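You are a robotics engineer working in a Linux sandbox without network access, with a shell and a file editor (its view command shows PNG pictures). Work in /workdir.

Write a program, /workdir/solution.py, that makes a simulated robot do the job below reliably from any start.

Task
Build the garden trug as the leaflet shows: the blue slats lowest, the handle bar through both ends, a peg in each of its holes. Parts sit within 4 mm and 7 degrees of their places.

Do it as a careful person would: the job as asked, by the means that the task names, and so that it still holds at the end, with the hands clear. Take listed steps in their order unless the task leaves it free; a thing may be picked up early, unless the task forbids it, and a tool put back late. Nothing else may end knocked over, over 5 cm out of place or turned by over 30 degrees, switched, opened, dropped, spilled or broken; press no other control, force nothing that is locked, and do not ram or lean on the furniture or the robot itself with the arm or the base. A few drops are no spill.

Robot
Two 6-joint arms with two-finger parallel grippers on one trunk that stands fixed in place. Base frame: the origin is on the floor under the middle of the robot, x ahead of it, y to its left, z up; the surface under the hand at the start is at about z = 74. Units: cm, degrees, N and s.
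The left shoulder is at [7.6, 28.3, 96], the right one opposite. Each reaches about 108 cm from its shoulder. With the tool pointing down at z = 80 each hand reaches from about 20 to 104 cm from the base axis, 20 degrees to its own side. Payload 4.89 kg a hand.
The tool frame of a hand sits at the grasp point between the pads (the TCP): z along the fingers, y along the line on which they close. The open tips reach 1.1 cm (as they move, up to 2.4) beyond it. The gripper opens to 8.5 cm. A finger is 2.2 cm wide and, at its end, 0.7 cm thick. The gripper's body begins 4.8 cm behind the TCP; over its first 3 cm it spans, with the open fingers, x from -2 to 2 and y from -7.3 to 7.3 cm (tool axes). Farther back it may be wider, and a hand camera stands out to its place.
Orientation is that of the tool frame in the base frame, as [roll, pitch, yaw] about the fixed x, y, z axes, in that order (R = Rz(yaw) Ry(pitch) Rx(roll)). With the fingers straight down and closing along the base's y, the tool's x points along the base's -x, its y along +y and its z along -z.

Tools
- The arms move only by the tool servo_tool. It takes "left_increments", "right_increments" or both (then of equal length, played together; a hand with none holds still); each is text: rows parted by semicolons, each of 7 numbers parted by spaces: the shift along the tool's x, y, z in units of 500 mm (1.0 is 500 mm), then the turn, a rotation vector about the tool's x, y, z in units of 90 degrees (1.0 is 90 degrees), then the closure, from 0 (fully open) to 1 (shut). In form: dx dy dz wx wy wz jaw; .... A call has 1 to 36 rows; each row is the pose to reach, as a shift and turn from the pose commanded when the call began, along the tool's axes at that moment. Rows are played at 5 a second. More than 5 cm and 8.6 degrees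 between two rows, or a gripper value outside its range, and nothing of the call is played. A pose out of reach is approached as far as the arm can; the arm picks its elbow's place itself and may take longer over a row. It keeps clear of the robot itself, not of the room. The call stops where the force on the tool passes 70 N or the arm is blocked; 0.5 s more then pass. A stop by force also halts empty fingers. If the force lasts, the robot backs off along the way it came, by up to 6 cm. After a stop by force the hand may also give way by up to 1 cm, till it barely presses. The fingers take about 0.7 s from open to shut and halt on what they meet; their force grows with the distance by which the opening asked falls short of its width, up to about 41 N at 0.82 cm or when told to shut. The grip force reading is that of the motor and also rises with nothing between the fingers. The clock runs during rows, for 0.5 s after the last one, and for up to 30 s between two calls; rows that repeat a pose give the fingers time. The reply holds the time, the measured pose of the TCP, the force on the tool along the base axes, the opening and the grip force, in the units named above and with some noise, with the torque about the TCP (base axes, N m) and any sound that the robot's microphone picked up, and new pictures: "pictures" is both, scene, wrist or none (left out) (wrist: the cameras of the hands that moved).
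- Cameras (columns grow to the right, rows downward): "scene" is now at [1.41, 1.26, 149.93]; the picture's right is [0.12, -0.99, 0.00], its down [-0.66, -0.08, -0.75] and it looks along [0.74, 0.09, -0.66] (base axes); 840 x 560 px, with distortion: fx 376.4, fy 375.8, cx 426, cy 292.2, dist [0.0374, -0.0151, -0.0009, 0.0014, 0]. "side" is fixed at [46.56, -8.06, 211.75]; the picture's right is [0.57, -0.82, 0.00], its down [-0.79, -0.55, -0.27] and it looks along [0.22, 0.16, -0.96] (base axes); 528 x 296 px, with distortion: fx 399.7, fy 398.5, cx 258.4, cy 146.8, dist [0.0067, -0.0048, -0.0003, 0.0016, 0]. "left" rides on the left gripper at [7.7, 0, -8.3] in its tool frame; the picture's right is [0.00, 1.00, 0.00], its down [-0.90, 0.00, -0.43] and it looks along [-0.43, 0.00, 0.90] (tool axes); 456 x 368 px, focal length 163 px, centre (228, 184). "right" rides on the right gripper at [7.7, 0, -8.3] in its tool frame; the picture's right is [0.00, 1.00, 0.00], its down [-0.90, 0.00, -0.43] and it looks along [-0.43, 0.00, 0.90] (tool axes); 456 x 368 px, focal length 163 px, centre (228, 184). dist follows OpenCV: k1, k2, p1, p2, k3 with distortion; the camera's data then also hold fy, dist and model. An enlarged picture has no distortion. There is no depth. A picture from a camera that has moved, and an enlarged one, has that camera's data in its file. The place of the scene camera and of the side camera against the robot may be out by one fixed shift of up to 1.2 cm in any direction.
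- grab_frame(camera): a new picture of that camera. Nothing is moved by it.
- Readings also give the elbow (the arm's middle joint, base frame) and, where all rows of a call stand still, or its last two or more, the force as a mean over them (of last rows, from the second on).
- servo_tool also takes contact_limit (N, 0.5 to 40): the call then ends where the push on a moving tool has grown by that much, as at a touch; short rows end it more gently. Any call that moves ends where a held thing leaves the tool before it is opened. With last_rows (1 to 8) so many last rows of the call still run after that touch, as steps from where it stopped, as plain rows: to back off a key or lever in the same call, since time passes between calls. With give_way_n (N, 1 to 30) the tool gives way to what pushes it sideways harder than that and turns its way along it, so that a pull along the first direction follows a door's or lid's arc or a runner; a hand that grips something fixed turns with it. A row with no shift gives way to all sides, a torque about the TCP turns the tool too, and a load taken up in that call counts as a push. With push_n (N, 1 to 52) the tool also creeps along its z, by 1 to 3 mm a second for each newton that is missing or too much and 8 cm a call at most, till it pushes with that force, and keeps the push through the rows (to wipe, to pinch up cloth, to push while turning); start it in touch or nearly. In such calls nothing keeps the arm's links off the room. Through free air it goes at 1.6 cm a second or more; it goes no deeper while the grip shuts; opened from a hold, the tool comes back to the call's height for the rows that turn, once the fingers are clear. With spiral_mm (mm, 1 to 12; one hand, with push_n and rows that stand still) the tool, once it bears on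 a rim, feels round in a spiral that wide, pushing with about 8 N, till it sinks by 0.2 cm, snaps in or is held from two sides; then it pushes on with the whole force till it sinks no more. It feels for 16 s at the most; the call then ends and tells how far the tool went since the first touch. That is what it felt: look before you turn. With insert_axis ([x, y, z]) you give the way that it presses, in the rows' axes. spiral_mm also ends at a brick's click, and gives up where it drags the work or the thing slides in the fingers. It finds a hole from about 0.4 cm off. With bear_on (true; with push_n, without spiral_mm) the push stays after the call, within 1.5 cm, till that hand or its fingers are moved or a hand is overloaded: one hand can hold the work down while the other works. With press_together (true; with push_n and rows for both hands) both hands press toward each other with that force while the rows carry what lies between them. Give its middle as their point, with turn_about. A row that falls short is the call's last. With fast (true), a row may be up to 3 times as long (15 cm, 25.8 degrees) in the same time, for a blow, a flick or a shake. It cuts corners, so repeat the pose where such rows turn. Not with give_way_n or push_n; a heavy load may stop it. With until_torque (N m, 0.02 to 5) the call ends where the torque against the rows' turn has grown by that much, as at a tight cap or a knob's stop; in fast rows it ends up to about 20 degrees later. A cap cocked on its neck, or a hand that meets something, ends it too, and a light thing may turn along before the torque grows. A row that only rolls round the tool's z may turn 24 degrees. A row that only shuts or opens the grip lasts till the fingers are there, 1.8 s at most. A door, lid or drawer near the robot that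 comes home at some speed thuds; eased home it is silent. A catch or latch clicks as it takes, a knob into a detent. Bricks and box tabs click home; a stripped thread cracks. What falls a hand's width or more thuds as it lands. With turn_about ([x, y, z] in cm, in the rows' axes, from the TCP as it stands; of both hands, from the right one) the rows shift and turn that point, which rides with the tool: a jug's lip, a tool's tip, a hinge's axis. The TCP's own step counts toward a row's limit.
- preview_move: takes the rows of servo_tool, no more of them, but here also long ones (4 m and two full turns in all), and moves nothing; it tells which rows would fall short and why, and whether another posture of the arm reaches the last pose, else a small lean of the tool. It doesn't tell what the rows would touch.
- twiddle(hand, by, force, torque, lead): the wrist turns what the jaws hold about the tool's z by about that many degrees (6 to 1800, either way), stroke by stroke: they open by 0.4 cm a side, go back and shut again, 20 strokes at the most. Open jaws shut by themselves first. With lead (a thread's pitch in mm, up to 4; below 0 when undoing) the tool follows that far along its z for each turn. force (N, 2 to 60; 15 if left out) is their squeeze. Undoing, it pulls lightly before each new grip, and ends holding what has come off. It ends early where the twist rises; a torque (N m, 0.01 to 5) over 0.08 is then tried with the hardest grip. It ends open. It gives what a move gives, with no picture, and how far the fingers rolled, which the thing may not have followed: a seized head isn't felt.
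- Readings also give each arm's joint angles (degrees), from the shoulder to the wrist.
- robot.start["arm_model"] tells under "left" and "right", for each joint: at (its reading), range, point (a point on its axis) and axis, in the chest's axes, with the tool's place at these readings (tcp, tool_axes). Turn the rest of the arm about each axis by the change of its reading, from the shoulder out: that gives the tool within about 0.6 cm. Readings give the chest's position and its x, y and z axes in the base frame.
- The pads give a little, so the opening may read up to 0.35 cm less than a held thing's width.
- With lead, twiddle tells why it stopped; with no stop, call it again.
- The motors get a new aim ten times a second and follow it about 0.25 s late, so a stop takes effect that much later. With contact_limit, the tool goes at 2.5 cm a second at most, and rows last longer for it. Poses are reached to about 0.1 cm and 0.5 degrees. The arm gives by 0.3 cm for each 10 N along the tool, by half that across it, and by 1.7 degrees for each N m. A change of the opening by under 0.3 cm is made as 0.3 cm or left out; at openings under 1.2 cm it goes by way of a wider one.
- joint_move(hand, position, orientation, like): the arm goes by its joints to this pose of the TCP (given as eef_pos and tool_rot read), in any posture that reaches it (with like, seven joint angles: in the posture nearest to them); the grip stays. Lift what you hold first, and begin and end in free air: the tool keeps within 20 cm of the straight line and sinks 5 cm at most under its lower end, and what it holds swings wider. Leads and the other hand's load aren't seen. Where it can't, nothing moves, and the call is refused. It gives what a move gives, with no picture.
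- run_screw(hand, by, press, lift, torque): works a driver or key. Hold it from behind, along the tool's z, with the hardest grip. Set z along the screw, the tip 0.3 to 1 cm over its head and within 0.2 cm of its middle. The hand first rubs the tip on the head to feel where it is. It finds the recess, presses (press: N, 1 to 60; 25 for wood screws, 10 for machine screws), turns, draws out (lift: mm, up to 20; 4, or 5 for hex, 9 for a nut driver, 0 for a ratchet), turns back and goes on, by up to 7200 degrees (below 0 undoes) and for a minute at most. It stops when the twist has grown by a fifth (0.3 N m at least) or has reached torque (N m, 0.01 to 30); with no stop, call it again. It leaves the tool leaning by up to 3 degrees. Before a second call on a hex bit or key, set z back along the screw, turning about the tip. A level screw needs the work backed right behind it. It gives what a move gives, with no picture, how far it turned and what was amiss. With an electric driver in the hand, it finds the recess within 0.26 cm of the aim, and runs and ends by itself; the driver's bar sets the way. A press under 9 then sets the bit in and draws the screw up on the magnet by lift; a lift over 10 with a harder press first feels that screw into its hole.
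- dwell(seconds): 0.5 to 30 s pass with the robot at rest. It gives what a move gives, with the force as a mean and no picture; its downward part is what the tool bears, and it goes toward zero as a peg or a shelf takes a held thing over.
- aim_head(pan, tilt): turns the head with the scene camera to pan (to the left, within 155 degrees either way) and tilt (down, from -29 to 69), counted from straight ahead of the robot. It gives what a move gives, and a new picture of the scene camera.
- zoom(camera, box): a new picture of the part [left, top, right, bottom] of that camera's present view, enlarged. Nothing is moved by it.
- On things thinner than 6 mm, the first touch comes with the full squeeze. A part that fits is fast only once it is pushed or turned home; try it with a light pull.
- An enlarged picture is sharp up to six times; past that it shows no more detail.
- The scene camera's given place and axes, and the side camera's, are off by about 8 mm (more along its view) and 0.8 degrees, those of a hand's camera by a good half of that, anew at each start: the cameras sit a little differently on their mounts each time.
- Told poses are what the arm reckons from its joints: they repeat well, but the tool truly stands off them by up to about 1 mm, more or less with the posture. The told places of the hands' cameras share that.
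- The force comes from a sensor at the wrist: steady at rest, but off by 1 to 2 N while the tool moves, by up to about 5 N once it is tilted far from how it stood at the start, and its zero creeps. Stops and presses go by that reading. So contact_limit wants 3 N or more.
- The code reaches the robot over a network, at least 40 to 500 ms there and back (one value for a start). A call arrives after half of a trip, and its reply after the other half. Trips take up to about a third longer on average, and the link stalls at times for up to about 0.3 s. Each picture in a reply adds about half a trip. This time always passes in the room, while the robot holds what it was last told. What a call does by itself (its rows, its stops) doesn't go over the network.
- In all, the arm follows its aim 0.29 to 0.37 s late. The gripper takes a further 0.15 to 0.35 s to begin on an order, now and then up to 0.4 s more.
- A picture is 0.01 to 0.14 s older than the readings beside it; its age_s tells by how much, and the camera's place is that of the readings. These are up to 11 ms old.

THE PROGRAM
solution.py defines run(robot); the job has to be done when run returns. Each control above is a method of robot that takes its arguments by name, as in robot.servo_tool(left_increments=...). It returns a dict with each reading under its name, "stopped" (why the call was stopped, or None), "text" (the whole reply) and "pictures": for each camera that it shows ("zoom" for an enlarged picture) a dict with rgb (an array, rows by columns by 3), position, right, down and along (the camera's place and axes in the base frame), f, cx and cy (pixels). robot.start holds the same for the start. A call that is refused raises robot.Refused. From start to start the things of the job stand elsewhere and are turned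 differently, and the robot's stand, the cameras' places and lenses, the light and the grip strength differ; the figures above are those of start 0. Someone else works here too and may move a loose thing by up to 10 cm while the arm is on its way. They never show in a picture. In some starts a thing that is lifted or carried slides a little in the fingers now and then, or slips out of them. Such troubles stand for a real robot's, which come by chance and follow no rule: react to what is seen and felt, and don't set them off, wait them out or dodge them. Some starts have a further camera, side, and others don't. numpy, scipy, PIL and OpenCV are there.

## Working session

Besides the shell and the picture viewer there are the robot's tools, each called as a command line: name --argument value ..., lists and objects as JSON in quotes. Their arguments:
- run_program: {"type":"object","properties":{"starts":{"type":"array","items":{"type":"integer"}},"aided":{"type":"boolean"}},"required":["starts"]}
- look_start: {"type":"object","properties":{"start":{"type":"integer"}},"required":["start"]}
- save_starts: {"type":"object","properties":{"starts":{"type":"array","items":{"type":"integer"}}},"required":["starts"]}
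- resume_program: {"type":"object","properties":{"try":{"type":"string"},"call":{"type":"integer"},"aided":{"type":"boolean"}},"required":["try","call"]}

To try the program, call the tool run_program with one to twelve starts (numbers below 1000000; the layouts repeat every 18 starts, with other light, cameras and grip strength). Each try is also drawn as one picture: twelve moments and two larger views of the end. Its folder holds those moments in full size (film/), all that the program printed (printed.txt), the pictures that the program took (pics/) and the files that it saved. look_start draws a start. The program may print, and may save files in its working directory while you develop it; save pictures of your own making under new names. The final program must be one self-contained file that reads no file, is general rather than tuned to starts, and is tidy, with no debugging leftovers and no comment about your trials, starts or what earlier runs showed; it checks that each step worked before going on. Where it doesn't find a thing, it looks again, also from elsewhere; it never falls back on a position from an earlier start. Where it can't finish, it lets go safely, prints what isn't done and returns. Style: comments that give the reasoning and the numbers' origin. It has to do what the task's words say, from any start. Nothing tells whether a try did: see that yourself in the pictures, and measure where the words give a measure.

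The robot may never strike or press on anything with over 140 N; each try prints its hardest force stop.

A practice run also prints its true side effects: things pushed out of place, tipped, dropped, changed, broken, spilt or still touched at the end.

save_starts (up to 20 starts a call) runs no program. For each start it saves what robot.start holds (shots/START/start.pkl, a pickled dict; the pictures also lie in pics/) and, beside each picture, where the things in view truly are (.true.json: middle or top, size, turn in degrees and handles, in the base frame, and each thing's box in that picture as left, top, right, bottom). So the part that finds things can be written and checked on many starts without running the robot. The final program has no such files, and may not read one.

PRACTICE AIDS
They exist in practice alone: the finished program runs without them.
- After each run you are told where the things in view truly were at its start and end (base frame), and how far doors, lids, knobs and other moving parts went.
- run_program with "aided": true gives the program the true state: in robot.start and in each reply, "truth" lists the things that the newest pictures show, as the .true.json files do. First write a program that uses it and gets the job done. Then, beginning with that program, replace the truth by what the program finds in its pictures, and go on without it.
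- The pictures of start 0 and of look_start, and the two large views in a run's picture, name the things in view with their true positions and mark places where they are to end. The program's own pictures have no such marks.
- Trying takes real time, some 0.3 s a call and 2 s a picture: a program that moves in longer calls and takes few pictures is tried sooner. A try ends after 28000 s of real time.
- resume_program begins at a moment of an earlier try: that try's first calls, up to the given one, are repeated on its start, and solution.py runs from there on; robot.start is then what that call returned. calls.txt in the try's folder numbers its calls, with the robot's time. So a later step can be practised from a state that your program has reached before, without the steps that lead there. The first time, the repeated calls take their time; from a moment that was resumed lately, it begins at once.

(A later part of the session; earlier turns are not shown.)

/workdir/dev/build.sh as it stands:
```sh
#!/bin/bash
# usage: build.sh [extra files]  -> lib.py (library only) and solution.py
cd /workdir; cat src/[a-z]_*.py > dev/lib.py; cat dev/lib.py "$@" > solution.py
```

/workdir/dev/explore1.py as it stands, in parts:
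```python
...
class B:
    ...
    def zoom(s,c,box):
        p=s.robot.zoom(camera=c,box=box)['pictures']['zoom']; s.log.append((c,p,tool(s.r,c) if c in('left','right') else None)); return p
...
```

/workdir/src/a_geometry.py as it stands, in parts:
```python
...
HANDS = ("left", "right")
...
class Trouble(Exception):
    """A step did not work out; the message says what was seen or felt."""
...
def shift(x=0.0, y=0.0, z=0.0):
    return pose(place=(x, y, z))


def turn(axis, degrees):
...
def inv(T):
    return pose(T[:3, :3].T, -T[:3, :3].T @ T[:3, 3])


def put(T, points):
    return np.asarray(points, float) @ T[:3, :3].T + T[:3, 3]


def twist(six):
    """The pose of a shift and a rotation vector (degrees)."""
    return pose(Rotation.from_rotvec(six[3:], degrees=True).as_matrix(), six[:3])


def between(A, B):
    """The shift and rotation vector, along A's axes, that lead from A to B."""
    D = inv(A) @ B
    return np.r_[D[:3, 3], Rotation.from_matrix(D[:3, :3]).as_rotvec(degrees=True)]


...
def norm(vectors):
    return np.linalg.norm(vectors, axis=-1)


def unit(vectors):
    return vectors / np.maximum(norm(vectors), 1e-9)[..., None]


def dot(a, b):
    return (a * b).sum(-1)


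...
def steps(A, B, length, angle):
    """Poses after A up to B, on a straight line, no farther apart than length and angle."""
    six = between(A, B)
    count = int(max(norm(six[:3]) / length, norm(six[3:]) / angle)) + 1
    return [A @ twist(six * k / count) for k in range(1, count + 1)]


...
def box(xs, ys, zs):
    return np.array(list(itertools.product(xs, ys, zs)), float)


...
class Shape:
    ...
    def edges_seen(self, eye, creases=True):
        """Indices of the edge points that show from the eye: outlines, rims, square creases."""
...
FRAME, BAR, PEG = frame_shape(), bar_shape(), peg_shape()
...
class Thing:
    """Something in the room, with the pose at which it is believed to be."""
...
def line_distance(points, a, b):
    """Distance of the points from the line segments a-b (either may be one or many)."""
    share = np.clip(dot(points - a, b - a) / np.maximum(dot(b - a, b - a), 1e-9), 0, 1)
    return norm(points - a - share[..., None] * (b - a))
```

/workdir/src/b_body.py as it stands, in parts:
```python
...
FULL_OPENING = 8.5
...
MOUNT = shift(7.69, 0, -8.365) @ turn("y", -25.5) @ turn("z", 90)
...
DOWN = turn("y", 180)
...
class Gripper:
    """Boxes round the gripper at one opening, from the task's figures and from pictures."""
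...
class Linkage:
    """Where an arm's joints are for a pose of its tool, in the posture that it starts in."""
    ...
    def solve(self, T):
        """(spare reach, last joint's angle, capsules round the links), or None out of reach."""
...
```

View /workdir/tmp/a.png

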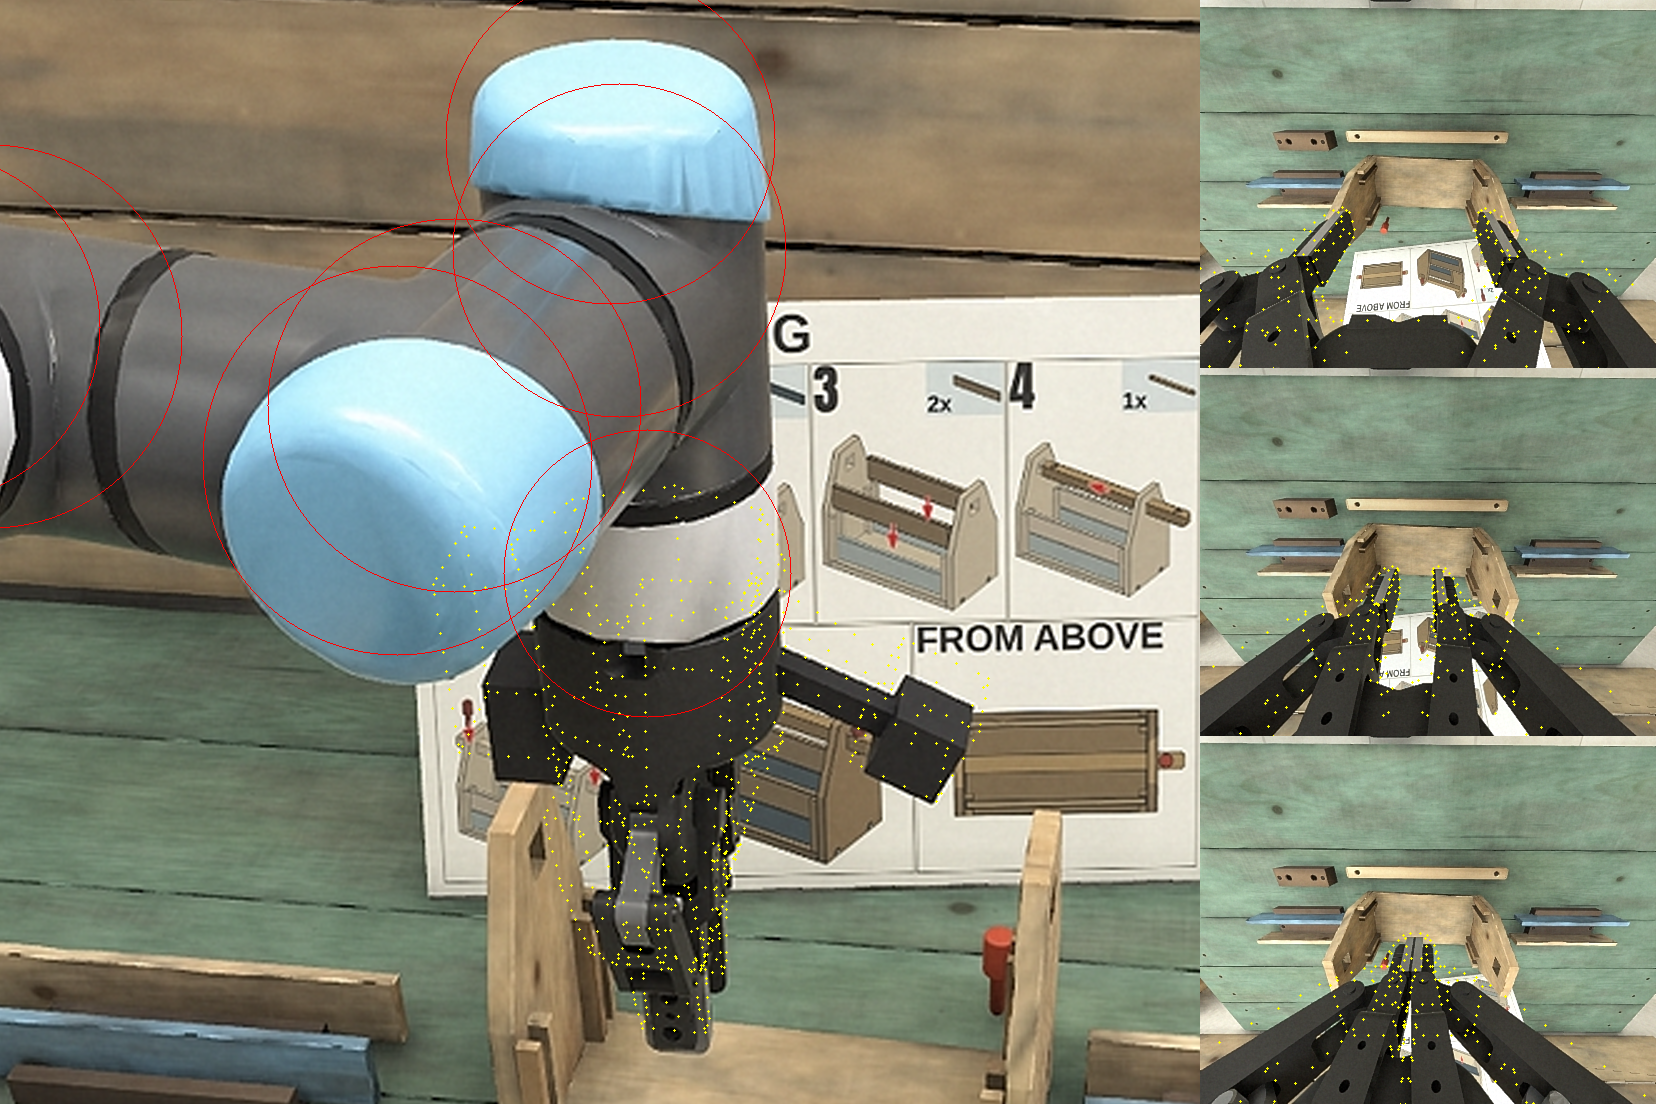

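```bash
cd /workdir; cat > src/c_vision.py <<'EOF'


# --------------------------------------------------------------------------------------------
# Seeing
# --------------------------------------------------------------------------------------------

# The stretch of table that the arms can work on: x from, x to, y from, y to.
AREA = (42.0, 112.0, -50.0, 72.0)
# How far a pose may be off, as shifts and turns: fixed, and for a thing at rest on the table.
FIXED = (1e-4,) * 6
RESTING = (2.0, 2.0, 0.04, 0.05, 0.05, 10.0)


class Camera:
    """What is learnt about a camera: how it sits on its mount, and how it renders the table."""

    def __init__(self, name):
        self.name, self.error, self.tint = name, np.eye(4), None


class Shot:
    """A camera at one place, with the parts of the robot that may stand in its way."""

    def __init__(self, camera, told, solids=(), capsules=()):
        self.camera, self.told, self.solids, self.capsules = camera, told, solids, capsules
        self.error = np.eye(4)

    @property
    def pose(self):
        return self.told @ self.camera.error @ self.error

    def hides(self, points, things=()):
        eye, hidden = self.pose[:3, 3], np.zeros(len(points), bool)
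        for thing in (*self.solids, *things):
            hidden |= thing.hides(points, eye)
        for a, b, radius in self.capsules:
            beads = np.linspace(a, b, int(norm(b - a) / 3) + 2)
            hidden |= line_distance(beads[:, None], points, eye).min(0) < radius
        return hidden


class View:
    """One picture, free of distortion."""

    def __init__(self, shot, picture):
        self.shot, self.rgb = shot, picture["rgb"].astype(np.float32)
        # The told centre counts from a pixel's corner, array indices from its middle.
        self.f, self.centre = picture["f"], np.array([picture["cx"], picture["cy"]]) - 0.5
        self.size = np.array(self.rgb.shape[1::-1])
        self.masks = None

    def project(self, points):
        local = put(inv(self.shot.pose), points)
        depth = local[..., 2]
        return self.centre + self.f * local[..., :2] / np.maximum(depth, 0.5)[..., None], depth

    def contains(self, pixels, depth, border=5):
        return (depth > 2) & ((pixels > border) & (pixels < self.size - 1 - border)).all(-1)

    def shows(self, points, things=()):
        return self.contains(*self.project(points)) & ~self.shot.hides(points, things)

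    def on_plane(self, pixels, height):
        """Where the rays through the pixels meet a level plane (nan if they do not)."""
        T = self.shot.pose
        rays = np.c_[(pixels - self.centre) / self.f, np.ones(len(pixels))] @ T[:3, :3].T
        return T[:3, 3] + rays * ((height - T[2, 3]) / np.where(rays[:, 2] < -0.05, rays[:, 2],
                                                                np.nan))[:, None]

    def chroma(self):
        """Log ratios of red and of blue to green, which shading leaves alone, and the green."""
        red, green, blue = np.moveaxis(cv2.GaussianBlur(self.rgb, (0, 0), 0.8) + 3, 2, 0)
        return np.log(red / green), np.log(blue / green), green

    def learn_tint(self, table):
        """Take the commonest colour of the work area as the table's."""
        pixels = np.mgrid[0:self.size[0]:4, 0:self.size[1]:4].reshape(2, -1).T
        points = self.on_plane(pixels, table)
        keep = in_area(points, 10)
        pixels = pixels[keep][~self.shot.hides(points[keep])]
        values = np.stack(self.chroma(), -1)[pixels[:, 1], pixels[:, 0]]
        # The green paint is less red than anything else that covers much of the picture.
        values = values[(values[:, 0] < np.percentile(values[:, 0], 65)) & (values[:, 2] > 40)]
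        tint = np.median(values, axis=0)
        for _ in range(3):
            tint = np.median(values[norm(values[:, :2] - tint[:2]) < 0.1], axis=0)
        self.shot.camera.tint = tint

    def mask(self, colour):
        """Which pixels have that colour. Colours count from the table's: that takes out the
        camera's cast. The limits lie midway between the clusters that the materials form."""
        if self.masks is None:
            red, blue, light = self.chroma()
            tint = self.shot.camera.tint
            red, blue = red - tint[0], blue - tint[1]
            table = np.hypot(red, blue) < 0.07
            light = light / (np.median(light[table]) if table.mean() > 0.1 else tint[2])
            warm = (red > 0.14) & (red < 0.6) & (red - blue > 0.12)
            brown = warm & (light < 0.85) & (red + 1.3 * blue > 0.24)
            masks = {"red": red >= 0.6, "brown": brown, "wood": warm & ~brown & (light > 0.2),
                     "blue": (blue - red > 0.16) & (blue > 0.13) & (light > 0.25),
                     "white": (abs(red - blue) < 0.13) & (red + blue > 0.13) & (light > 1.05)}
            self.masks = {name: m.astype(np.float32) for name, m in masks.items()}
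        return self.masks[colour]

    def cover(self, things, robot=False):
        """Which pixels the things, and if asked the robot, take up."""
        image = np.zeros(self.size[::-1], np.uint8)
        blobs = [put(thing.pose, piece) for thing in (*things, *(self.shot.solids if robot else ()))
                 for piece in thing.shape.pieces]
        ball = unit(box((-1, 0, 1), (-1, 0, 1), (-1, 0, 1)))
        for a, b, radius in self.shot.capsules if robot else ():
            beads = np.linspace(a, b, 5)
            blobs += [np.vstack([p + radius * ball, q + radius * ball])
                      for p, q in zip(beads, beads[1:])]
        for blob in blobs:
            pixels, depth = self.project(blob)
            if (depth > 1).sum() >= 3:
                outline = cv2.convexHull(np.clip(pixels[depth > 1], -2e4, 2e4).astype(np.int32))
                cv2.fillConvexPoly(image, outline, 1)
        return cv2.dilate(image, np.ones((3, 3))) > 0

    def evidence(self, colour, known):
        """1 where the colour shows unexplained, 0 where something known may hide it, else -1."""
        image = np.where(self.cover(known), 0.0, -1.0)
        same = self.cover([thing for thing in known if thing.shape.colour == colour])
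        image[(self.mask(colour) > 0) & ~same] = 1.0
        image[self.cover((), robot=True) & ((image < 0) | (colour == "blue"))] = 0.0
        return np.pad(cv2.GaussianBlur(image.astype(np.float32), (0, 0), 1.0), 1)

    def read(self, evidence, points):
        """The evidence at the points; 0 outside the picture."""
        pixels = np.clip(self.project(points)[0] + 1.5, 0, self.size + 1).astype(int)
        return evidence[pixels[..., 1], pixels[..., 0]]


def in_area(points, margin=0.0):
    return ((points[..., 0] > AREA[0] + margin) & (points[..., 0] < AREA[1] - margin)
            & (points[..., 1] > AREA[2] + margin) & (points[..., 1] < AREA[3] - margin))


class Search:
    """Finds a shape by its colour: inside its outline the colour shows, just outside it not."""

    def __init__(self, shape, views, known):
        self.shape, self.views, self.known = shape, views, known
        self.evidence = [view.evidence(shape.colour, known) for view in views]
        # Coarse grids hit a large shape only roughly, so its flanks lie farther from the outline.
        self.inward, self.outward = (0.2, 0.4) if shape.radius < 4 else (0.35, 0.8)

    def scores(self, poses, scale=1.0):
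        """From -1 to 1 for each of the poses, which have to be near one another."""
        total, weight = np.zeros(len(poses)), 1e-9
        centre = poses[len(poses) // 2]
        for view, evidence in zip(self.views, self.evidence):
            eye = put(inv(centre), view.shot.pose[:3, 3])
            flanks = self.shape.flanks(eye, self.inward * scale, self.outward * scale)
            if not len(flanks[0]):
                continue
            inner, outer = (view.read(evidence, flank @ poses[:, :3, :3].swapaxes(1, 2)
                                      + poses[:, None, :3, 3]) for flank in flanks)
            share = view.contains(*view.project(put(centre, flanks[0]))).mean()
            total += np.minimum(inner, (inner - outer) / 2).mean(1)
            weight += max(share, 0.25)
        return total / weight

    def climb(self, start, spread, rounds=6, count=160):
        """The best pose near start, by shrinking clouds of trials; spread is along base axes."""
        random, best, spread = np.random.default_rng(0), start, np.array(spread, float)
        for _ in range(rounds):
            trials = random.normal(size=(count, 6)) * spread
            trials[count // 2] = 0
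            scores = self.scores(self.moved(best, trials))
            elite = trials[np.argsort(-scores)[:max(6, count // 40)]]
            options = self.moved(best, np.array([elite.mean(0), elite[0]]))
            best = options[np.argmax(self.scores(options) + (0.02, 0))]
            spread = 0.35 * spread + 0.55 * elite.std(0)
        return best, self.scores(best[None])[0]

    def moved(self, T, sixes):
        turns = Rotation.from_rotvec(sixes[:, 3:], degrees=True).as_matrix()
        middle = put(T, self.shape.middle)
        poses = np.tile(T, (len(sixes), 1, 1))
        poses[:, :3, :3] = turns @ T[:3, :3]
        poses[:, :3, 3] = middle + sixes[:, :3] + turns @ (T[:3, 3] - middle)
        return poses

    def sweep(self, rests, area=AREA, keep=4):
        """The best few (score, pose) for the shape at rest anywhere in the area.

        A rest is its pose at x = y = 0 with the headings to try.
        """
        pitch = 0.4 if self.shape.radius < 4 else 0.8
        grid = np.mgrid[area[0]:area[1]:pitch, area[2]:area[3]:pitch].reshape(2, -1).T
        grid = np.c_[grid, np.zeros(len(grid))]
        found = []
        for rest, headings in rests:
            # The middle of the shape's first piece has to show its colour somewhere.
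            key = self.shape.pieces[0].mean(0)
            seen = np.array([view.read(evidence, grid + (0, 0, put(rest, key)[2]))
                             for view, evidence in zip(self.views, self.evidence)])
            seeds = grid[(seen.max(0) > 0.3) & (seen.mean(0) > -0.2)]
            cells = np.floor(seeds[:, 0] / 25) * 100 + np.floor(seeds[:, 1] / 20)
            for cell, yaw in itertools.product(np.unique(cells), headings):
                turned = turn("z", yaw) @ rest
                poses = np.tile(turned, (np.sum(cells == cell), 1, 1))
                poses[:, :2, 3] += (seeds[cells == cell] - put(turned, key))[:, :2]
                scores = self.scores(poses)
                found += [(scores[k], poses[k]) for k in np.argsort(-scores)[:1]]
        found.sort(key=lambda entry: -entry[0])
        picks = []
        for _, T in found:
            if len(picks) < keep and all(differ(self.shape, T, P) > 3 * pitch for P in picks):
                picks.append(T)
        turning = np.degrees(0.5 / self.shape.radius)
        climbed = [self.climb(T, (pitch, pitch, 0, 0, 0, turning), 4, 80)[::-1] for T in picks]
        return sorted(climbed, key=lambda entry: -entry[0])


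def nearest_twin(shape, T, target):
    """Of the poses that look the same as T, the one that is turned least from the target."""
    if shape is PEG:
        across = put(inv(T), T[:3, 3] + target[:3, 0])
        return T @ turn("z", np.degrees(np.arctan2(across[1], across[0])))
    return max((T @ twin for twin in shape.turns), key=lambda P: np.sum(P[:3, :3] * target[:3, :3]))


def differ(shape, A, B):
    """How far any corner of the shape lies apart between two poses."""
    return norm(put(nearest_twin(shape, A, B), shape.corners) - put(B, shape.corners)).max()


def find_edges(view, thing, others, reach):
    """Look across each visible edge of the thing, within reach (cm), for a step in colour.

    Returns how many edge points show and, for those with a step: the point in the thing's
    frame, the step's pixel, the edge's normal in the picture and the scatter to expect.
    """
    shape, eye = thing.shape, put(inv(thing.pose), view.shot.pose[:3, 3])
    index = shape.edges_seen(eye)
    outward = shape.face_a[index] + shape.face_b[index]
    shown = view.shows(put(thing.pose, shape.points[index] + 0.03 * outward), others)
    index, outward = index[shown], outward[shown]
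    points = shape.points[index]
    pixels, depth = view.project(put(thing.pose, points))
    along = view.project(put(thing.pose, points + 0.01 * shape.along[index]))[0] - pixels
    # An edge seen end on has no direction in the picture.
    keep = norm(along) > 0.003 * view.f / depth
    index, outward, points, pixels, depth, along = (
        a[keep] for a in (index, outward, points, pixels, depth, unit(along)))
    if len(index) < 3:
        return 0, None
    normal = np.c_[-along[:, 1], along[:, 0]]
    pointing = dot(view.project(put(thing.pose, points + 0.01 * outward))[0] - pixels, normal)
    normal[pointing < 0] *= -1
    scale = view.f / depth
    radius = np.clip(reach * scale, 1.6, 40)[:, None]
    offsets = np.arange(-2 * int(radius.max()) - 8, 2 * int(radius.max()) + 9) / 2

    def profile(image, sideways=0):
        spots = (pixels + sideways * along)[:, None] + normal[:, None] * offsets[:, None]
        return cv2.remap(image, spots.astype(np.float32), None, cv2.INTER_LINEAR,
                         borderMode=cv2.BORDER_REPLICATE)

    colours = np.mean([profile(view.rgb, sideways) for sideways in (-2, -1, 0, 1, 2)], axis=0)
    slope = 2 * norm(gaussian_filter1d(colours, 1.6, axis=1, order=1))
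    peak = (slope >= np.roll(slope, 1, 1)) & (slope > np.roll(slope, -1, 1)) & (slope > 4)
    # On an outline, favour the step at which the thing's own colour ends.
    own = profile(view.mask(shape.colour))
    ending = np.roll(own, 4, 1) - np.roll(own, -4, 1)
    sight = eye - points
    outline = dot(sight, shape.face_a[index]) * dot(sight, shape.face_b[index]) < 0
    merit = (np.sqrt(slope) * peak * (abs(offsets) <= radius) * np.exp(-(offsets / radius) ** 2)
             * np.where(outline[:, None], 2.5 ** ending, 1))
    rows = np.flatnonzero(merit.max(1) > 0)
    best = merit.argmax(1)[rows]
    a, b, c = (slope[rows, best + k] for k in (-1, 0, 1))
    found = offsets[best] + 0.25 * (a - c) / np.minimum(a - 2 * b + c, -1e-6)
    # Half a pixel of noise, and 0.25 mm by which the sawn edges stray from the model.
    return len(index), (points[rows], pixels[rows] + normal[rows] * found[:, None], normal[rows],
                        np.hypot(0.5, 0.025 * scale[rows]))


class Unknown:
    """A pose that a fit may change: an attribute of its owner, with a doubt about each of its
    six freedoms. These are taken about the handle, a frame that rides with the pose."""

    def __init__(self, owner, attribute, doubt, handle=None, expected=None):
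        self.owner, self.attribute, self.doubt = owner, attribute, np.array(doubt, float)
        self.handle = np.eye(4) if handle is None else inv(self.value) @ handle
        self.expected = (self.value if expected is None else expected) @ self.handle

    @property
    def value(self):
        return getattr(self.owner, self.attribute)

    def offset(self):
        return between(self.expected, self.value @ self.handle)

    def change(self, six):
        setattr(self.owner, self.attribute, self.value @ self.handle @ twist(six) @ inv(self.handle))


def loose(thing, doubt=RESTING, handle=None):
    """The thing's pose as an unknown; without a handle, about its middle along the base axes."""
    return Unknown(thing, "pose", doubt, shift(*thing.middle) if handle is None else handle)


def fit(views, things, unknowns, others, reaches=(0.45, 0.3, 0.18, 0.1)):
    """Change the unknowns (poses of things, errors of cameras and shots) until the things'
    edges lie on those in the views: robust Gauss-Newton steps, with a shrinking search.

    Returns for each thing the share of its visible edge points that found their edge and the
    number of these points, and for each unknown's owner the doubt that is left.
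    """
    slots = {id(u.owner): (u, slice(6 * k, 6 * k + 6)) for k, u in enumerate(unknowns)}
    prior = np.concatenate([u.doubt for u in unknowns]) ** -2
    for reach in reaches:
        shown, matches = {thing: 0 for thing in things}, []
        for view, thing in itertools.product(views, things):
            rest = [other for other in dict.fromkeys((*things, *others)) if other is not thing]
            count, match = find_edges(view, thing, rest, reach)
            shown[thing] += count
            if match:
                matches.append((view, thing, *match))
        for _ in range(3):
            curvature = np.diag(prior)
            gradient = prior * np.concatenate([u.offset() for u in unknowns])
            hits = {thing: 0 for thing in things}
            for view, thing, points, pixels, normal, scatter in matches:
                world, T = put(thing.pose, points), view.shot.pose
                seen, depth = view.project(world)
                error = dot(seen - pixels, normal) / scatter
                hits[thing] += np.sum(abs(error) < 2)
                # How the error grows as a point moves, in base axes.
                pull = (np.c_[view.f * normal, -dot(seen - view.centre, normal)] @ T[:3, :3].T
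                        / (depth * scatter)[:, None])
                jacobian = np.zeros((len(error), len(prior)))
                for owner, frame, sign in ((thing, thing.pose, 1), (view.shot, T, -1),
                                           (view.shot.camera, T @ inv(view.shot.error), -1)):
                    if id(owner) in slots:
                        unknown, slot = slots[id(owner)]
                        H = frame @ unknown.handle
                        local = pull @ H[:3, :3]
                        jacobian[:, slot] = sign * np.c_[
                            local, np.radians(np.cross(put(inv(H), world), local))]
                # Neighbours on an edge err together: about six count as one measurement.
                weight = 1 / (1 + (error / max(1.0, 10 * reach)) ** 2) / 6
                curvature += jacobian.T @ (jacobian * weight[:, None])
                gradient += jacobian.T @ (weight * error)
            step = -np.linalg.solve(curvature, gradient)
            for unknown, slot in slots.values():
                unknown.change(step[slot])
    doubt = np.sqrt(np.diag(np.linalg.inv(curvature)))
    return ({thing: (hits[thing] / max(shown[thing], 1), shown[thing]) for thing in things},
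            {unknown.owner: doubt[slot] for unknown, slot in slots.values()})
EOF
cat > src/d_arms.py <<'EOF'


# --------------------------------------------------------------------------------------------
# Moving and taking pictures
# --------------------------------------------------------------------------------------------

class Arm:
    """One arm: its latest readings, its grip, and the thing in it."""

    def __init__(self, robot, name):
        self.name, self.side = name, 1 if name == "left" else -1
        self.linkage, self.camera = Linkage(robot.start, name), Camera(name)
        self.jaw, self.load, self.grip = 0.0, None, None
        self.note(robot.start)

    def note(self, reply):
        axes = Rotation.from_euler("xyz", reply[self.name + "_tool_rot"], degrees=True)
        self.pose = pose(axes.as_matrix(), reply[self.name + "_eef_pos"])
        self.opening = reply[self.name + "_width"]
        self.force = np.array(reply[self.name + "_wrist_force"])
        if self.load:
            self.load.pose = self.pose @ self.grip

    def solids(self):
        gripper = Gripper.at(self.opening)
        return [Thing("gripper", gripper.shape, self.pose), Thing("camera", gripper.camera, self.pose)]

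    def capsules(self):
        solution = self.linkage.solve(self.pose)
        return solution[2] if solution else []

    def lens(self, T):
        """Where the hand's camera is when the tool is at T."""
        return T @ MOUNT @ self.camera.error


class Rig:
    """The robot's controls, in poses and views."""

    def __init__(self, robot):
        self.robot = robot
        self.arms = [Arm(robot, name) for name in HANDS]
        self.head, self.head_picture = Camera("scene"), robot.start["pictures"]["scene"]
        self.shots = {}

    def other(self, arm):
        return self.arms[arm is self.arms[0]]

    def note(self, reply):
        self.shots = {}
        for arm in self.arms:
            arm.note(reply)
        return reply

    def play(self, arm, poses, **options):
        """Send the poses as rows. They count from the measured pose, so that the small steady
        error of the servos drops out. Returns why the robot stopped, if it did."""
        for first in range(0, len(poses), 36):
            rows = [np.r_[between(arm.pose, T) / (50, 50, 50, 90, 90, 90), arm.jaw]
                    for T in poses[first:first + 36]]
            text = ";".join(" ".join(f"{value:.6f}" for value in row) for row in rows)
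            try:
                reply = self.robot.servo_tool(**{arm.name + "_increments": text}, **options)
            except self.robot.Refused as refusal:
                raise Trouble(f"a move of the {arm.name} arm was refused: {refusal}")
            if self.note(reply)["stopped"]:
                return reply["stopped"]
        return None

    def move(self, arm, path, pace=3.0, **options):
        """Go through the poses of the path at pace cm a row, easing out of and into the ends."""
        poses = []
        for A, B in zip([arm.pose, *path], path):
            fine = steps(A, B, pace / 4, min(7.5, 3 * pace) / 4)
            picks = [k for k in range(1, len(fine) + 1)
                     if k % 4 == 0 or k in (1, len(fine) - 3, len(fine) - 1, len(fine))]
            poses += [fine[k - 1] for k in picks]
        return self.play(arm, poses + poses[-1:], **options)

    def set_opening(self, arm, opening):
        """The opening falls evenly with the closure; 0 gives the hardest grip."""
        arm.jaw = float(np.clip(1 - opening / FULL_OPENING, 0, 1))
        self.play(arm, [arm.pose] * 3)

    def aim_head(self, target):
        x, y, z = target - self.head_picture["position"]
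        reply = self.robot.aim_head(pan=float(np.degrees(np.arctan2(y, x))),
                                    tilt=float(np.degrees(np.arctan2(-z, np.hypot(x, y)))))
        self.head_picture = self.note(reply)["pictures"]["scene"]

    def blank(self, arm=None, T=None):
        """The view that a hand's camera (None: the head's) would have, without taking it."""
        arms = list(self.arms)
        solids = [solid for each in arms if each is not arm for solid in each.solids()]
        capsules = [capsule for each in arms if each is not arm for capsule in each.capsules()]
        if arm is None:
            shot = Shot(self.head, told_pose(self.head_picture), solids, capsules)
            return View(shot, self.head_picture)
        T = arm.pose if T is None else T
        solids.append(Thing("gripper", Gripper.at(arm.opening).shape, T))
        return View(Shot(arm.camera, T @ MOUNT, solids, capsules),
                    self.robot.start["pictures"][arm.name])

    def look(self, arm, points, margin=1.5):
        """A picture from a hand's camera (None: the head's), enlarged round the points."""
        whole = self.blank(arm)
        pixels, depth = whole.project(points)
        border = margin * whole.f / np.maximum(depth, 5)[:, None]
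        low = np.clip((pixels - border).min(0), 0, whole.size)
        high = np.clip((pixels + border).max(0), 0, whole.size)
        # Keep the picture's proportions; past six times there is no more detail.
        half = whole.size * np.clip(((high - low) / whole.size).max(), 1 / 6, 1) / 2
        middle = np.clip((low + high) / 2, half, whole.size - half)
        corners = [round(float(v)) for v in (*(middle - half), *(middle + half))]
        picture = self.robot.zoom(camera=whole.shot.camera.name, box=corners)["pictures"]["zoom"]
        if arm not in self.shots:
            # A picture's axes are told more finely than the tool's. A hand camera's place is
            # taken from the TCP, so that what it measures is in the terms that the arm moves in.
            told = told_pose(picture)
            if arm is not None:
                told = pose((told @ inv(MOUNT))[:3, :3], arm.pose[:3, 3]) @ MOUNT
            whole.shot.told = told
            self.shots[arm] = whole.shot
        return View(self.shots[arm], picture)


def told_pose(picture):
    axes = Rotation.from_matrix(np.c_[picture["right"], picture["down"], picture["along"]])
    return pose(axes.as_matrix(), picture["position"])
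EOF
cat > dev/collect1.py <<'EOF'

import pickle
def run(robot):
    rig=Rig(robot); out={}
    t={o['name']:o for o in robot.start['truth']}
    out['truth']=robot.start['truth']
    for arm in rig.arms:
        print(rig.move(arm,[shift(45,arm.side*50,110)@DOWN]))
    rig.aim_head(np.array([80,12,78.]))
    out['wide']=rig.look(None,box((20,130),(-150,150),(74,)))
    out['area']=rig.look(None,box((50,110),(-45,68),(74,100)),0)
    F=np.array(t['trug frame']['centre'])
    out['near']=[rig.look(None,box((F[0]-25,F[0]+20),(F[1]+a,F[1]+b),(74,92)),0) for a,b in((-48,3),(-3,48))]
    for arm in rig.arms:
        out[arm.name]=[]
        for yaw,lean,back in ((0,0,0),(70,15,0),(-70,15,0),(0,30,0)):
            R=turn('y',-lean)@turn('z',yaw)@DOWN
            P=F+(-4,0,2)
            for k in range(40):
                T=shift(*(P+(-16*np.sin(np.radians(lean))-k,0,17)))@R
                s=arm.linkage.solve(T)
                if s and s[0]>2 and T[0,3]<F[0]: break
            st=rig.move(arm,[T])
            print(arm.name,st,np.round(between(T,arm.pose),2))
            out[arm.name].append(rig.look(arm,F+box((-9,9),(-14,14),(-9,9)),2))
        rig.move(arm,[shift(45,arm.side*50,110)@DOWN])
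    def dump(v): return dict(cam=v.shot.camera.name,told=v.shot.told,solids=[(s.name,s.pose) for s in v.shot.solids],capsules=v.shot.capsules,rgb=v.rgb.astype(np.uint8),f=v.f,cx=v.centre[0]+.5,cy=v.centre[1]+.5)
    pickle.dump({k:(v if k=='truth' else [dump(q) for q in v] if isinstance(v,list) else dump(v)) for k,v in out.items()},open('log.pkl','wb'))
EOF
dev/build.sh dev/collect1.py
```

```text
(no output)
```

run_program --starts '[1,2,9,10,13,15]' --aided true

```text
start 1: the program ran to its end; ended at 58 s after 25 calls; force stops 0; side effects: none; picture: runs/004_start1/film.png
truly, at the start (base frame, cm): trug frame middle [86.0, 20.8, 83.0], turned -112.0 degrees; side slat middle [84.6, 47.5, 76.5], turned -90.0 degrees; side slat middle [84.6, -7.5, 76.5], turned -90.0 degrees; side slat middle [89.4, 47.5, 76.5], turned -90.0 degrees; side slat middle [89.4, -7.5, 76.5], turned -90.0 degrees; handle bar middle [65.8, 19.7, 75.0], turned -74.0 degrees; locking peg middle [95.0, -5.8, 76.5], turned -10.0 degrees; locking peg middle [66.4, -10.7, 76.5], turned 166.0 degrees
truly, at the end (base frame, cm): trug frame middle [86.0, 20.8, 83.0], turned -112.0 degrees; side slat middle [84.6, 47.5, 76.5], turned -90.0 degrees; side slat middle [84.6, -7.5, 76.5], turned -90.0 degrees; side slat middle [89.4, 47.5, 76.5], turned -90.0 degrees; side slat middle [89.4, -7.5, 76.5], turned -90.0 degrees; handle bar middle [65.8, 19.7, 75.0], turned -74.0 degrees; locking peg middle [95.0, -5.8, 76.5], turned -10.0 degrees; locking peg middle [66.4, -10.7, 76.5], turned 166.0 degrees
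None
None
left None [0.02 0.13 0.   0.   0.   0.1 ]
left None [-0.01 -0.07 -0.01  0.15  0.13 -0.21]
left None [ 0.   -0.    0.02  0.14  0.06  0.09]
left None [-0.04 -0.08  0.03 -0.35  0.   -0.09]
right None [ 0.02 -0.06  0.    0.    0.    0.  ]
right None [-0.09  0.    0.05 -0.02  0.01  0.13]
right None [-0.04 -0.   -0.04  0.13  0.08 -0.01]
right None [-0.05  0.   -0.01  0.05  0.1  -0.09]

start 2: the program ran to its end; ended at 54 s after 25 calls; force stops 0; side effects: none; picture: runs/004_start2/film.png
truly, at the start (base frame, cm): trug frame middle [72.5, 21.5, 83.0], turned -92.0 degrees; side slat middle [69.6, 47.5, 76.5], turned -90.0 degrees; side slat middle [69.6, -7.5, 76.5], turned -90.0 degrees; side slat middle [74.4, 47.5, 76.5], turned -90.0 degrees; side slat middle [74.4, -7.5, 76.5], turned -90.0 degrees; handle bar middle [58.9, 19.3, 75.0], turned -102.0 degrees; locking peg middle [63.3, 41.6, 76.5], turned 113.0 degrees; locking peg middle [85.4, -4.5, 76.5], turned 110.0 degrees; leaflet middle [94.6, 27.8, 87.3], turned -83.0 degrees
truly, at the end (base frame, cm): trug frame middle [72.5, 21.5, 83.0], turned -92.0 degrees; side slat middle [69.6, 47.5, 76.5], turned -90.0 degrees; side slat middle [69.6, -7.5, 76.5], turned -90.0 degrees; side slat middle [74.4, 47.5, 76.5], turned -90.0 degrees; side slat middle [74.4, -7.5, 76.5], turned -90.0 degrees; handle bar middle [58.9, 19.3, 75.0], turned -102.0 degrees; locking peg middle [63.3, 41.6, 76.5], turned 113.0 degrees; locking peg middle [85.4, -4.5, 76.5], turned 110.0 degrees
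None
None
left None [ 0.04 -0.08  0.    0.    0.    0.  ]
left None [-0.04  0.04 -0.07 -0.02  0.2   0.08]
left None [ 0.03  0.01  0.03 -0.29  0.33 -0.15]
left None [ 0.04  0.01 -0.    0.35  0.1   0.09]
right None [-0.01 -0.01  0.06 -0.    0.    0.  ]
right None [-0.06 -0.04  0.01 -0.21  0.13  0.2 ]
right None [ 0.01  0.02 -0.08 -0.07 -0.21 -0.08]
right None [ 0.02 -0.05  0.05 -0.15 -0.    0.09]

start 9: the program ran to its end; ended at 62 s after 25 calls; force stops 0; side effects: none; picture: runs/004_start9/film.png
truly, at the start (base frame, cm): trug frame middle [91.1, 17.6, 83.0], turned -83.0 degrees; side slat middle [89.6, 47.5, 76.5], turned -90.0 degrees; side slat middle [89.6, -7.5, 76.5], turned -90.0 degrees; side slat middle [94.4, 47.5, 76.5], turned -90.0 degrees; side slat middle [94.4, -7.5, 76.5], turned -90.0 degrees; handle bar middle [70.4, 22.8, 75.0], turned 84.0 degrees; locking peg middle [78.6, 15.5, 76.5], turned -129.0 degrees; locking peg middle [83.3, -13.5, 76.5], turned -171.0 degrees
truly, at the end (base frame, cm): trug frame middle [91.1, 17.6, 83.0], turned -83.0 degrees; side slat middle [89.6, 47.5, 76.5], turned -90.0 degrees; side slat middle [89.6, -7.5, 76.5], turned -90.0 degrees; side slat middle [94.4, 47.5, 76.5], turned -90.0 degrees; side slat middle [94.4, -7.5, 76.5], turned -90.0 degrees; handle bar middle [70.4, 22.8, 75.0], turned 84.0 degrees; locking peg middle [78.6, 15.5, 76.5], turned -129.0 degrees; locking peg middle [83.3, -13.5, 76.5], turned -171.0 degrees
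None
None
left None [ 0.07 -0.04  0.11  0.   -0.1  -0.  ]
left None [-0.05 -0.08  0.04 -0.43  0.08  0.01]
left None [ 0.03  0.02 -0.03 -0.08  0.11 -0.11]
left None [-0.    0.   -0.02  0.15 -0.1   0.09]
right None [-0.02 -0.04  0.01 -0.    0.   -0.  ]
right None [-0.02  0.03  0.02 -0.05  0.03 -0.18]
right None [ 0.04  0.01 -0.   -0.24  0.01  0.28]
right None [-0.02 -0.01 -0.02 -0.05  0.3  -0.26]

start 10: the program ran to its end; ended at 55 s after 25 calls; force stops 0; side effects: none; picture: runs/004_start10/film.png
truly, at the start (base frame, cm): trug frame middle [82.0, 9.3, 83.0], turned 96.0 degrees; side slat middle [79.6, 37.5, 76.5], turned -90.0 degrees; side slat middle [79.6, -17.5, 76.5], turned -90.0 degrees; side slat middle [84.4, 37.5, 76.5], turned -90.0 degrees; side slat middle [84.4, -17.5, 76.5], turned -90.0 degrees; handle bar middle [62.1, 5.8, 75.0], turned -61.0 degrees; locking peg middle [64.2, -15.2, 76.5], turned 6.0 degrees; locking peg middle [93.7, -17.1, 76.5], turned -36.0 degrees
truly, at the end (base frame, cm): trug frame middle [82.0, 9.3, 83.0], turned 96.0 degrees; side slat middle [79.6, 37.5, 76.5], turned -90.0 degrees; side slat middle [79.6, -17.5, 76.5], turned -90.0 degrees; side slat middle [84.4, 37.5, 76.5], turned -90.0 degrees; side slat middle [84.4, -17.5, 76.5], turned -90.0 degrees; handle bar middle [62.1, 5.8, 75.0], turned -61.0 degrees; locking peg middle [64.2, -15.2, 76.5], turned 6.0 degrees; locking peg middle [93.7, -17.1, 76.5], turned -36.0 degrees
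None
None
left None [-0.09  0.06  0.05  0.    0.   -0.  ]
left None [-0.02  0.01  0.03  0.05  0.03 -0.18]
left None [-0.   -0.03 -0.06  0.24  0.06  0.09]
left None [ 0.03  0.01  0.04 -0.05 -0.1   0.09]
right None [ 0.08  0.03  0.02 -0.    0.   -0.  ]
right None [-0.01 -0.04  0.   -0.05  0.03 -0.18]
right None [-0.01 -0.02  0.01  0.15 -0.06  0.16]
right None [-0.    0.03  0.04 -0.2  -0.2  -0.  ]

start 13: the program ran to its end; ended at 58 s after 25 calls; force stops 0; side effects: none; picture: runs/004_start13/film.png
truly, at the start (base frame, cm): trug frame middle [83.3, 21.3, 83.0], turned -92.0 degrees; side slat middle [84.6, 47.5, 76.5], turned -90.0 degrees; side slat middle [84.6, -7.5, 76.5], turned -90.0 degrees; side slat middle [89.4, 47.5, 76.5], turned -90.0 degrees; side slat middle [89.4, -7.5, 76.5], turned -90.0 degrees; handle bar middle [72.6, 25.5, 75.0], turned -89.0 degrees; locking peg middle [95.1, 20.5, 76.5], turned 56.0 degrees; locking peg middle [99.3, -11.9, 76.5], turned -94.0 degrees
truly, at the end (base frame, cm): trug frame middle [83.3, 21.3, 83.0], turned -92.0 degrees; side slat middle [84.6, 47.5, 76.5], turned -90.0 degrees; side slat middle [84.6, -7.5, 76.5], turned -90.0 degrees; side slat middle [89.4, 47.5, 76.5], turned -90.0 degrees; side slat middle [89.4, -7.5, 76.5], turned -90.0 degrees; handle bar middle [72.6, 25.5, 75.0], turned -89.0 degrees; locking peg middle [95.1, 20.5, 76.5], turned 56.0 degrees; locking peg middle [99.3, -11.9, 76.5], turned -94.0 degrees
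None
None
left None [ 0.03  0.01  0.03 -0.    0.    0.  ]
left None [-0.03 -0.06 -0.06 -0.12  0.2   0.08]
left None [ 0.03  0.   -0.01 -0.2   0.25 -0.27]
left None [ 0.02 -0.04  0.01  0.45 -0.3   0.09]
right None [ 0.2   0.07 -0.06  0.   -0.1  -0.  ]
right None [ 0.   -0.05  0.09 -0.33 -0.11  0.06]
right None [ 0.02  0.05 -0.03 -0.2   0.06 -0.32]
right None [ 0.   -0.01 -0.06  0.15  0.1   0.09]

start 15: the program ran to its end; ended at 64 s after 25 calls; force stops 0; side effects: none; picture: runs/004_start15/film.png
truly, at the start (base frame, cm): trug frame middle [79.5, 10.9, 83.0], turned -90.0 degrees; side slat middle [84.6, 37.5, 76.5], turned -90.0 degrees; side slat middle [84.6, -17.5, 76.5], turned -90.0 degrees; side slat middle [89.4, 37.5, 76.5], turned -90.0 degrees; side slat middle [89.4, -17.5, 76.5], turned -90.0 degrees; handle bar middle [71.0, 10.0, 75.0], turned -90.0 degrees; locking peg middle [64.0, -3.1, 76.5], turned 164.0 degrees; locking peg middle [93.5, 0.2, 76.5], turned 16.0 degrees
truly, at the end (base frame, cm): trug frame middle [79.5, 10.9, 83.0], turned -90.0 degrees; side slat middle [84.6, 37.5, 76.5], turned -90.0 degrees; side slat middle [84.6, -17.5, 76.5], turned -90.0 degrees; side slat middle [89.4, 37.5, 76.5], turned -90.0 degrees; side slat middle [89.4, -17.5, 76.5], turned -90.0 degrees; handle bar middle [71.0, 10.0, 75.0], turned -90.0 degrees; locking peg middle [64.0, -3.1, 76.5], turned 164.0 degrees; locking peg middle [93.5, 0.2, 76.5], turned 16.0 degrees
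None
None
left None [ 0.04  0.02 -0.03 -0.    0.   -0.  ]
left None [ 0.01 -0.06  0.09  0.08  0.3   0.06]
left None [ 0.03 -0.05 -0.02 -0.17  0.08 -0.01]
left None [-0.01  0.03 -0.05 -0.35  0.   -0.09]
right None [ 0.09 -0.02  0.07 -0.    0.   -0.  ]
right None [-0.04 -0.11 -0.03  0.06  0.06 -0.09]
right None [ 0.05 -0.04 -0.02  0.05 -0.06  0.16]
right None [ 0.01 -0.06  0.03 -0.05  0.   -0.09]
```

```bash
cd /workdir; cat > dev/common.py <<'EOF'
import sys; sys.path.insert(0,'/workdir/dev')
from lib import *
import pickle,time,glob
np.set_printoptions(precision=2,suppress=True,linewidth=180)
def load(path):
    d=pickle.load(open(path,'rb'));cams={n:Camera(n) for n in('scene','left','right')};shots={}
    def mk(q):
        key=(q['cam'],q['told'].tobytes())
        if key not in shots:
            g=Gripper.at(q.get('opening',8.5));shots[key]=Shot(cams[q['cam']],q['told'],[Thing(n,g.shape if n=='gripper' else g.camera,T) for n,T in q['solids']],q['capsules'])
        return View(shots[key],q)
    return {k:(v if k=='truth' else [mk(q) for q in v] if isinstance(v,list) else mk(v)) for k,v in d.items()},cams
COL=dict(red=(0,0,255),brown=(40,60,120),wood=(80,200,255),blue=(255,100,0),white=(255,255,255))
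def masks(v):
    im=np.zeros(v.rgb.shape,np.uint8)
    for k,c in COL.items(): im[v.mask(k)>0]=c
    im[v.cover((),True)]//=2
    return im
def overlay(v,things,others=(),k=1):
    im=cv2.resize(v.rgb[:,:,::-1].astype(np.uint8),None,fx=k,fy=k,interpolation=cv2.INTER_CUBIC)
    for t in things:
        i=t.shape.edges_seen(put(inv(t.pose),v.shot.pose[:3,3]));X=put(t.pose,t.shape.points[i]+.02*(t.shape.face_a[i]+t.shape.face_b[i]))
        X=X[v.shows(X,[o for o in (*things,*others) if o is not t])]
        for u in v.project(X)[0]: cv2.circle(im,tuple(np.round(((u+.5)*k-.5)*8).astype(int)),6,(255,0,255),-1,cv2.LINE_AA,3)
    return im
def sheet(ims,cols,name='/workdir/tmp/a.png',w=None):
    h0,w0=ims[0].shape[:2]
    if w: h0,w0=int(h0*w/w0),w
    ims=[cv2.resize(i,(w0,h0),interpolation=cv2.INTER_AREA) if i.shape[:2]!=(h0,w0) else i for i in ims]
    ims+=[np.zeros_like(ims[0])]*(-len(ims)%cols)
    cv2.imwrite(name,np.vstack([np.hstack(ims[r:r+cols]) for r in range(0,len(ims),cols)]))
EOF
cat > dev/t_mask.py <<'EOF'
from common import *
ims=[]
for s in (1,2,10):
    d,cams=load(f'runs/004_start{s}/log.pkl')
    d['area'].learn_tint(74);d['left'][0].learn_tint(74);d['right'][0].learn_tint(74);print([c.tint for c in cams.values()],d['area'].f,d['near'][0].f)
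    ims+=[d['area'].rgb[:,:,::-1].astype(np.uint8),masks(d['near'][1]),masks(d['right'][0])]
sheet(ims,3,w=600)
EOF
python3 dev/t_mask.py
```

```text
[array([ -0.1 ,  -0.23, 172.62], dtype=float32), array([ -0.07,  -0.27, 139.89], dtype=float32), array([ -0.1 ,  -0.22, 157.62], dtype=float32)] 533.8 1244.5
[array([ -0.05,  -0.25, 145.95], dtype=float32), array([ -0.09,  -0.25, 129.99], dtype=float32), array([ -0.05,  -0.25, 125.86], dtype=float32)] 532.1 1105.4
[array([ -0.24,  -0.15, 129.88], dtype=float32), array([ -0.13,  -0.24, 125.56], dtype=float32), array([ -0.15,  -0.21, 113.63], dtype=float32)] 534.8 1169.7
```

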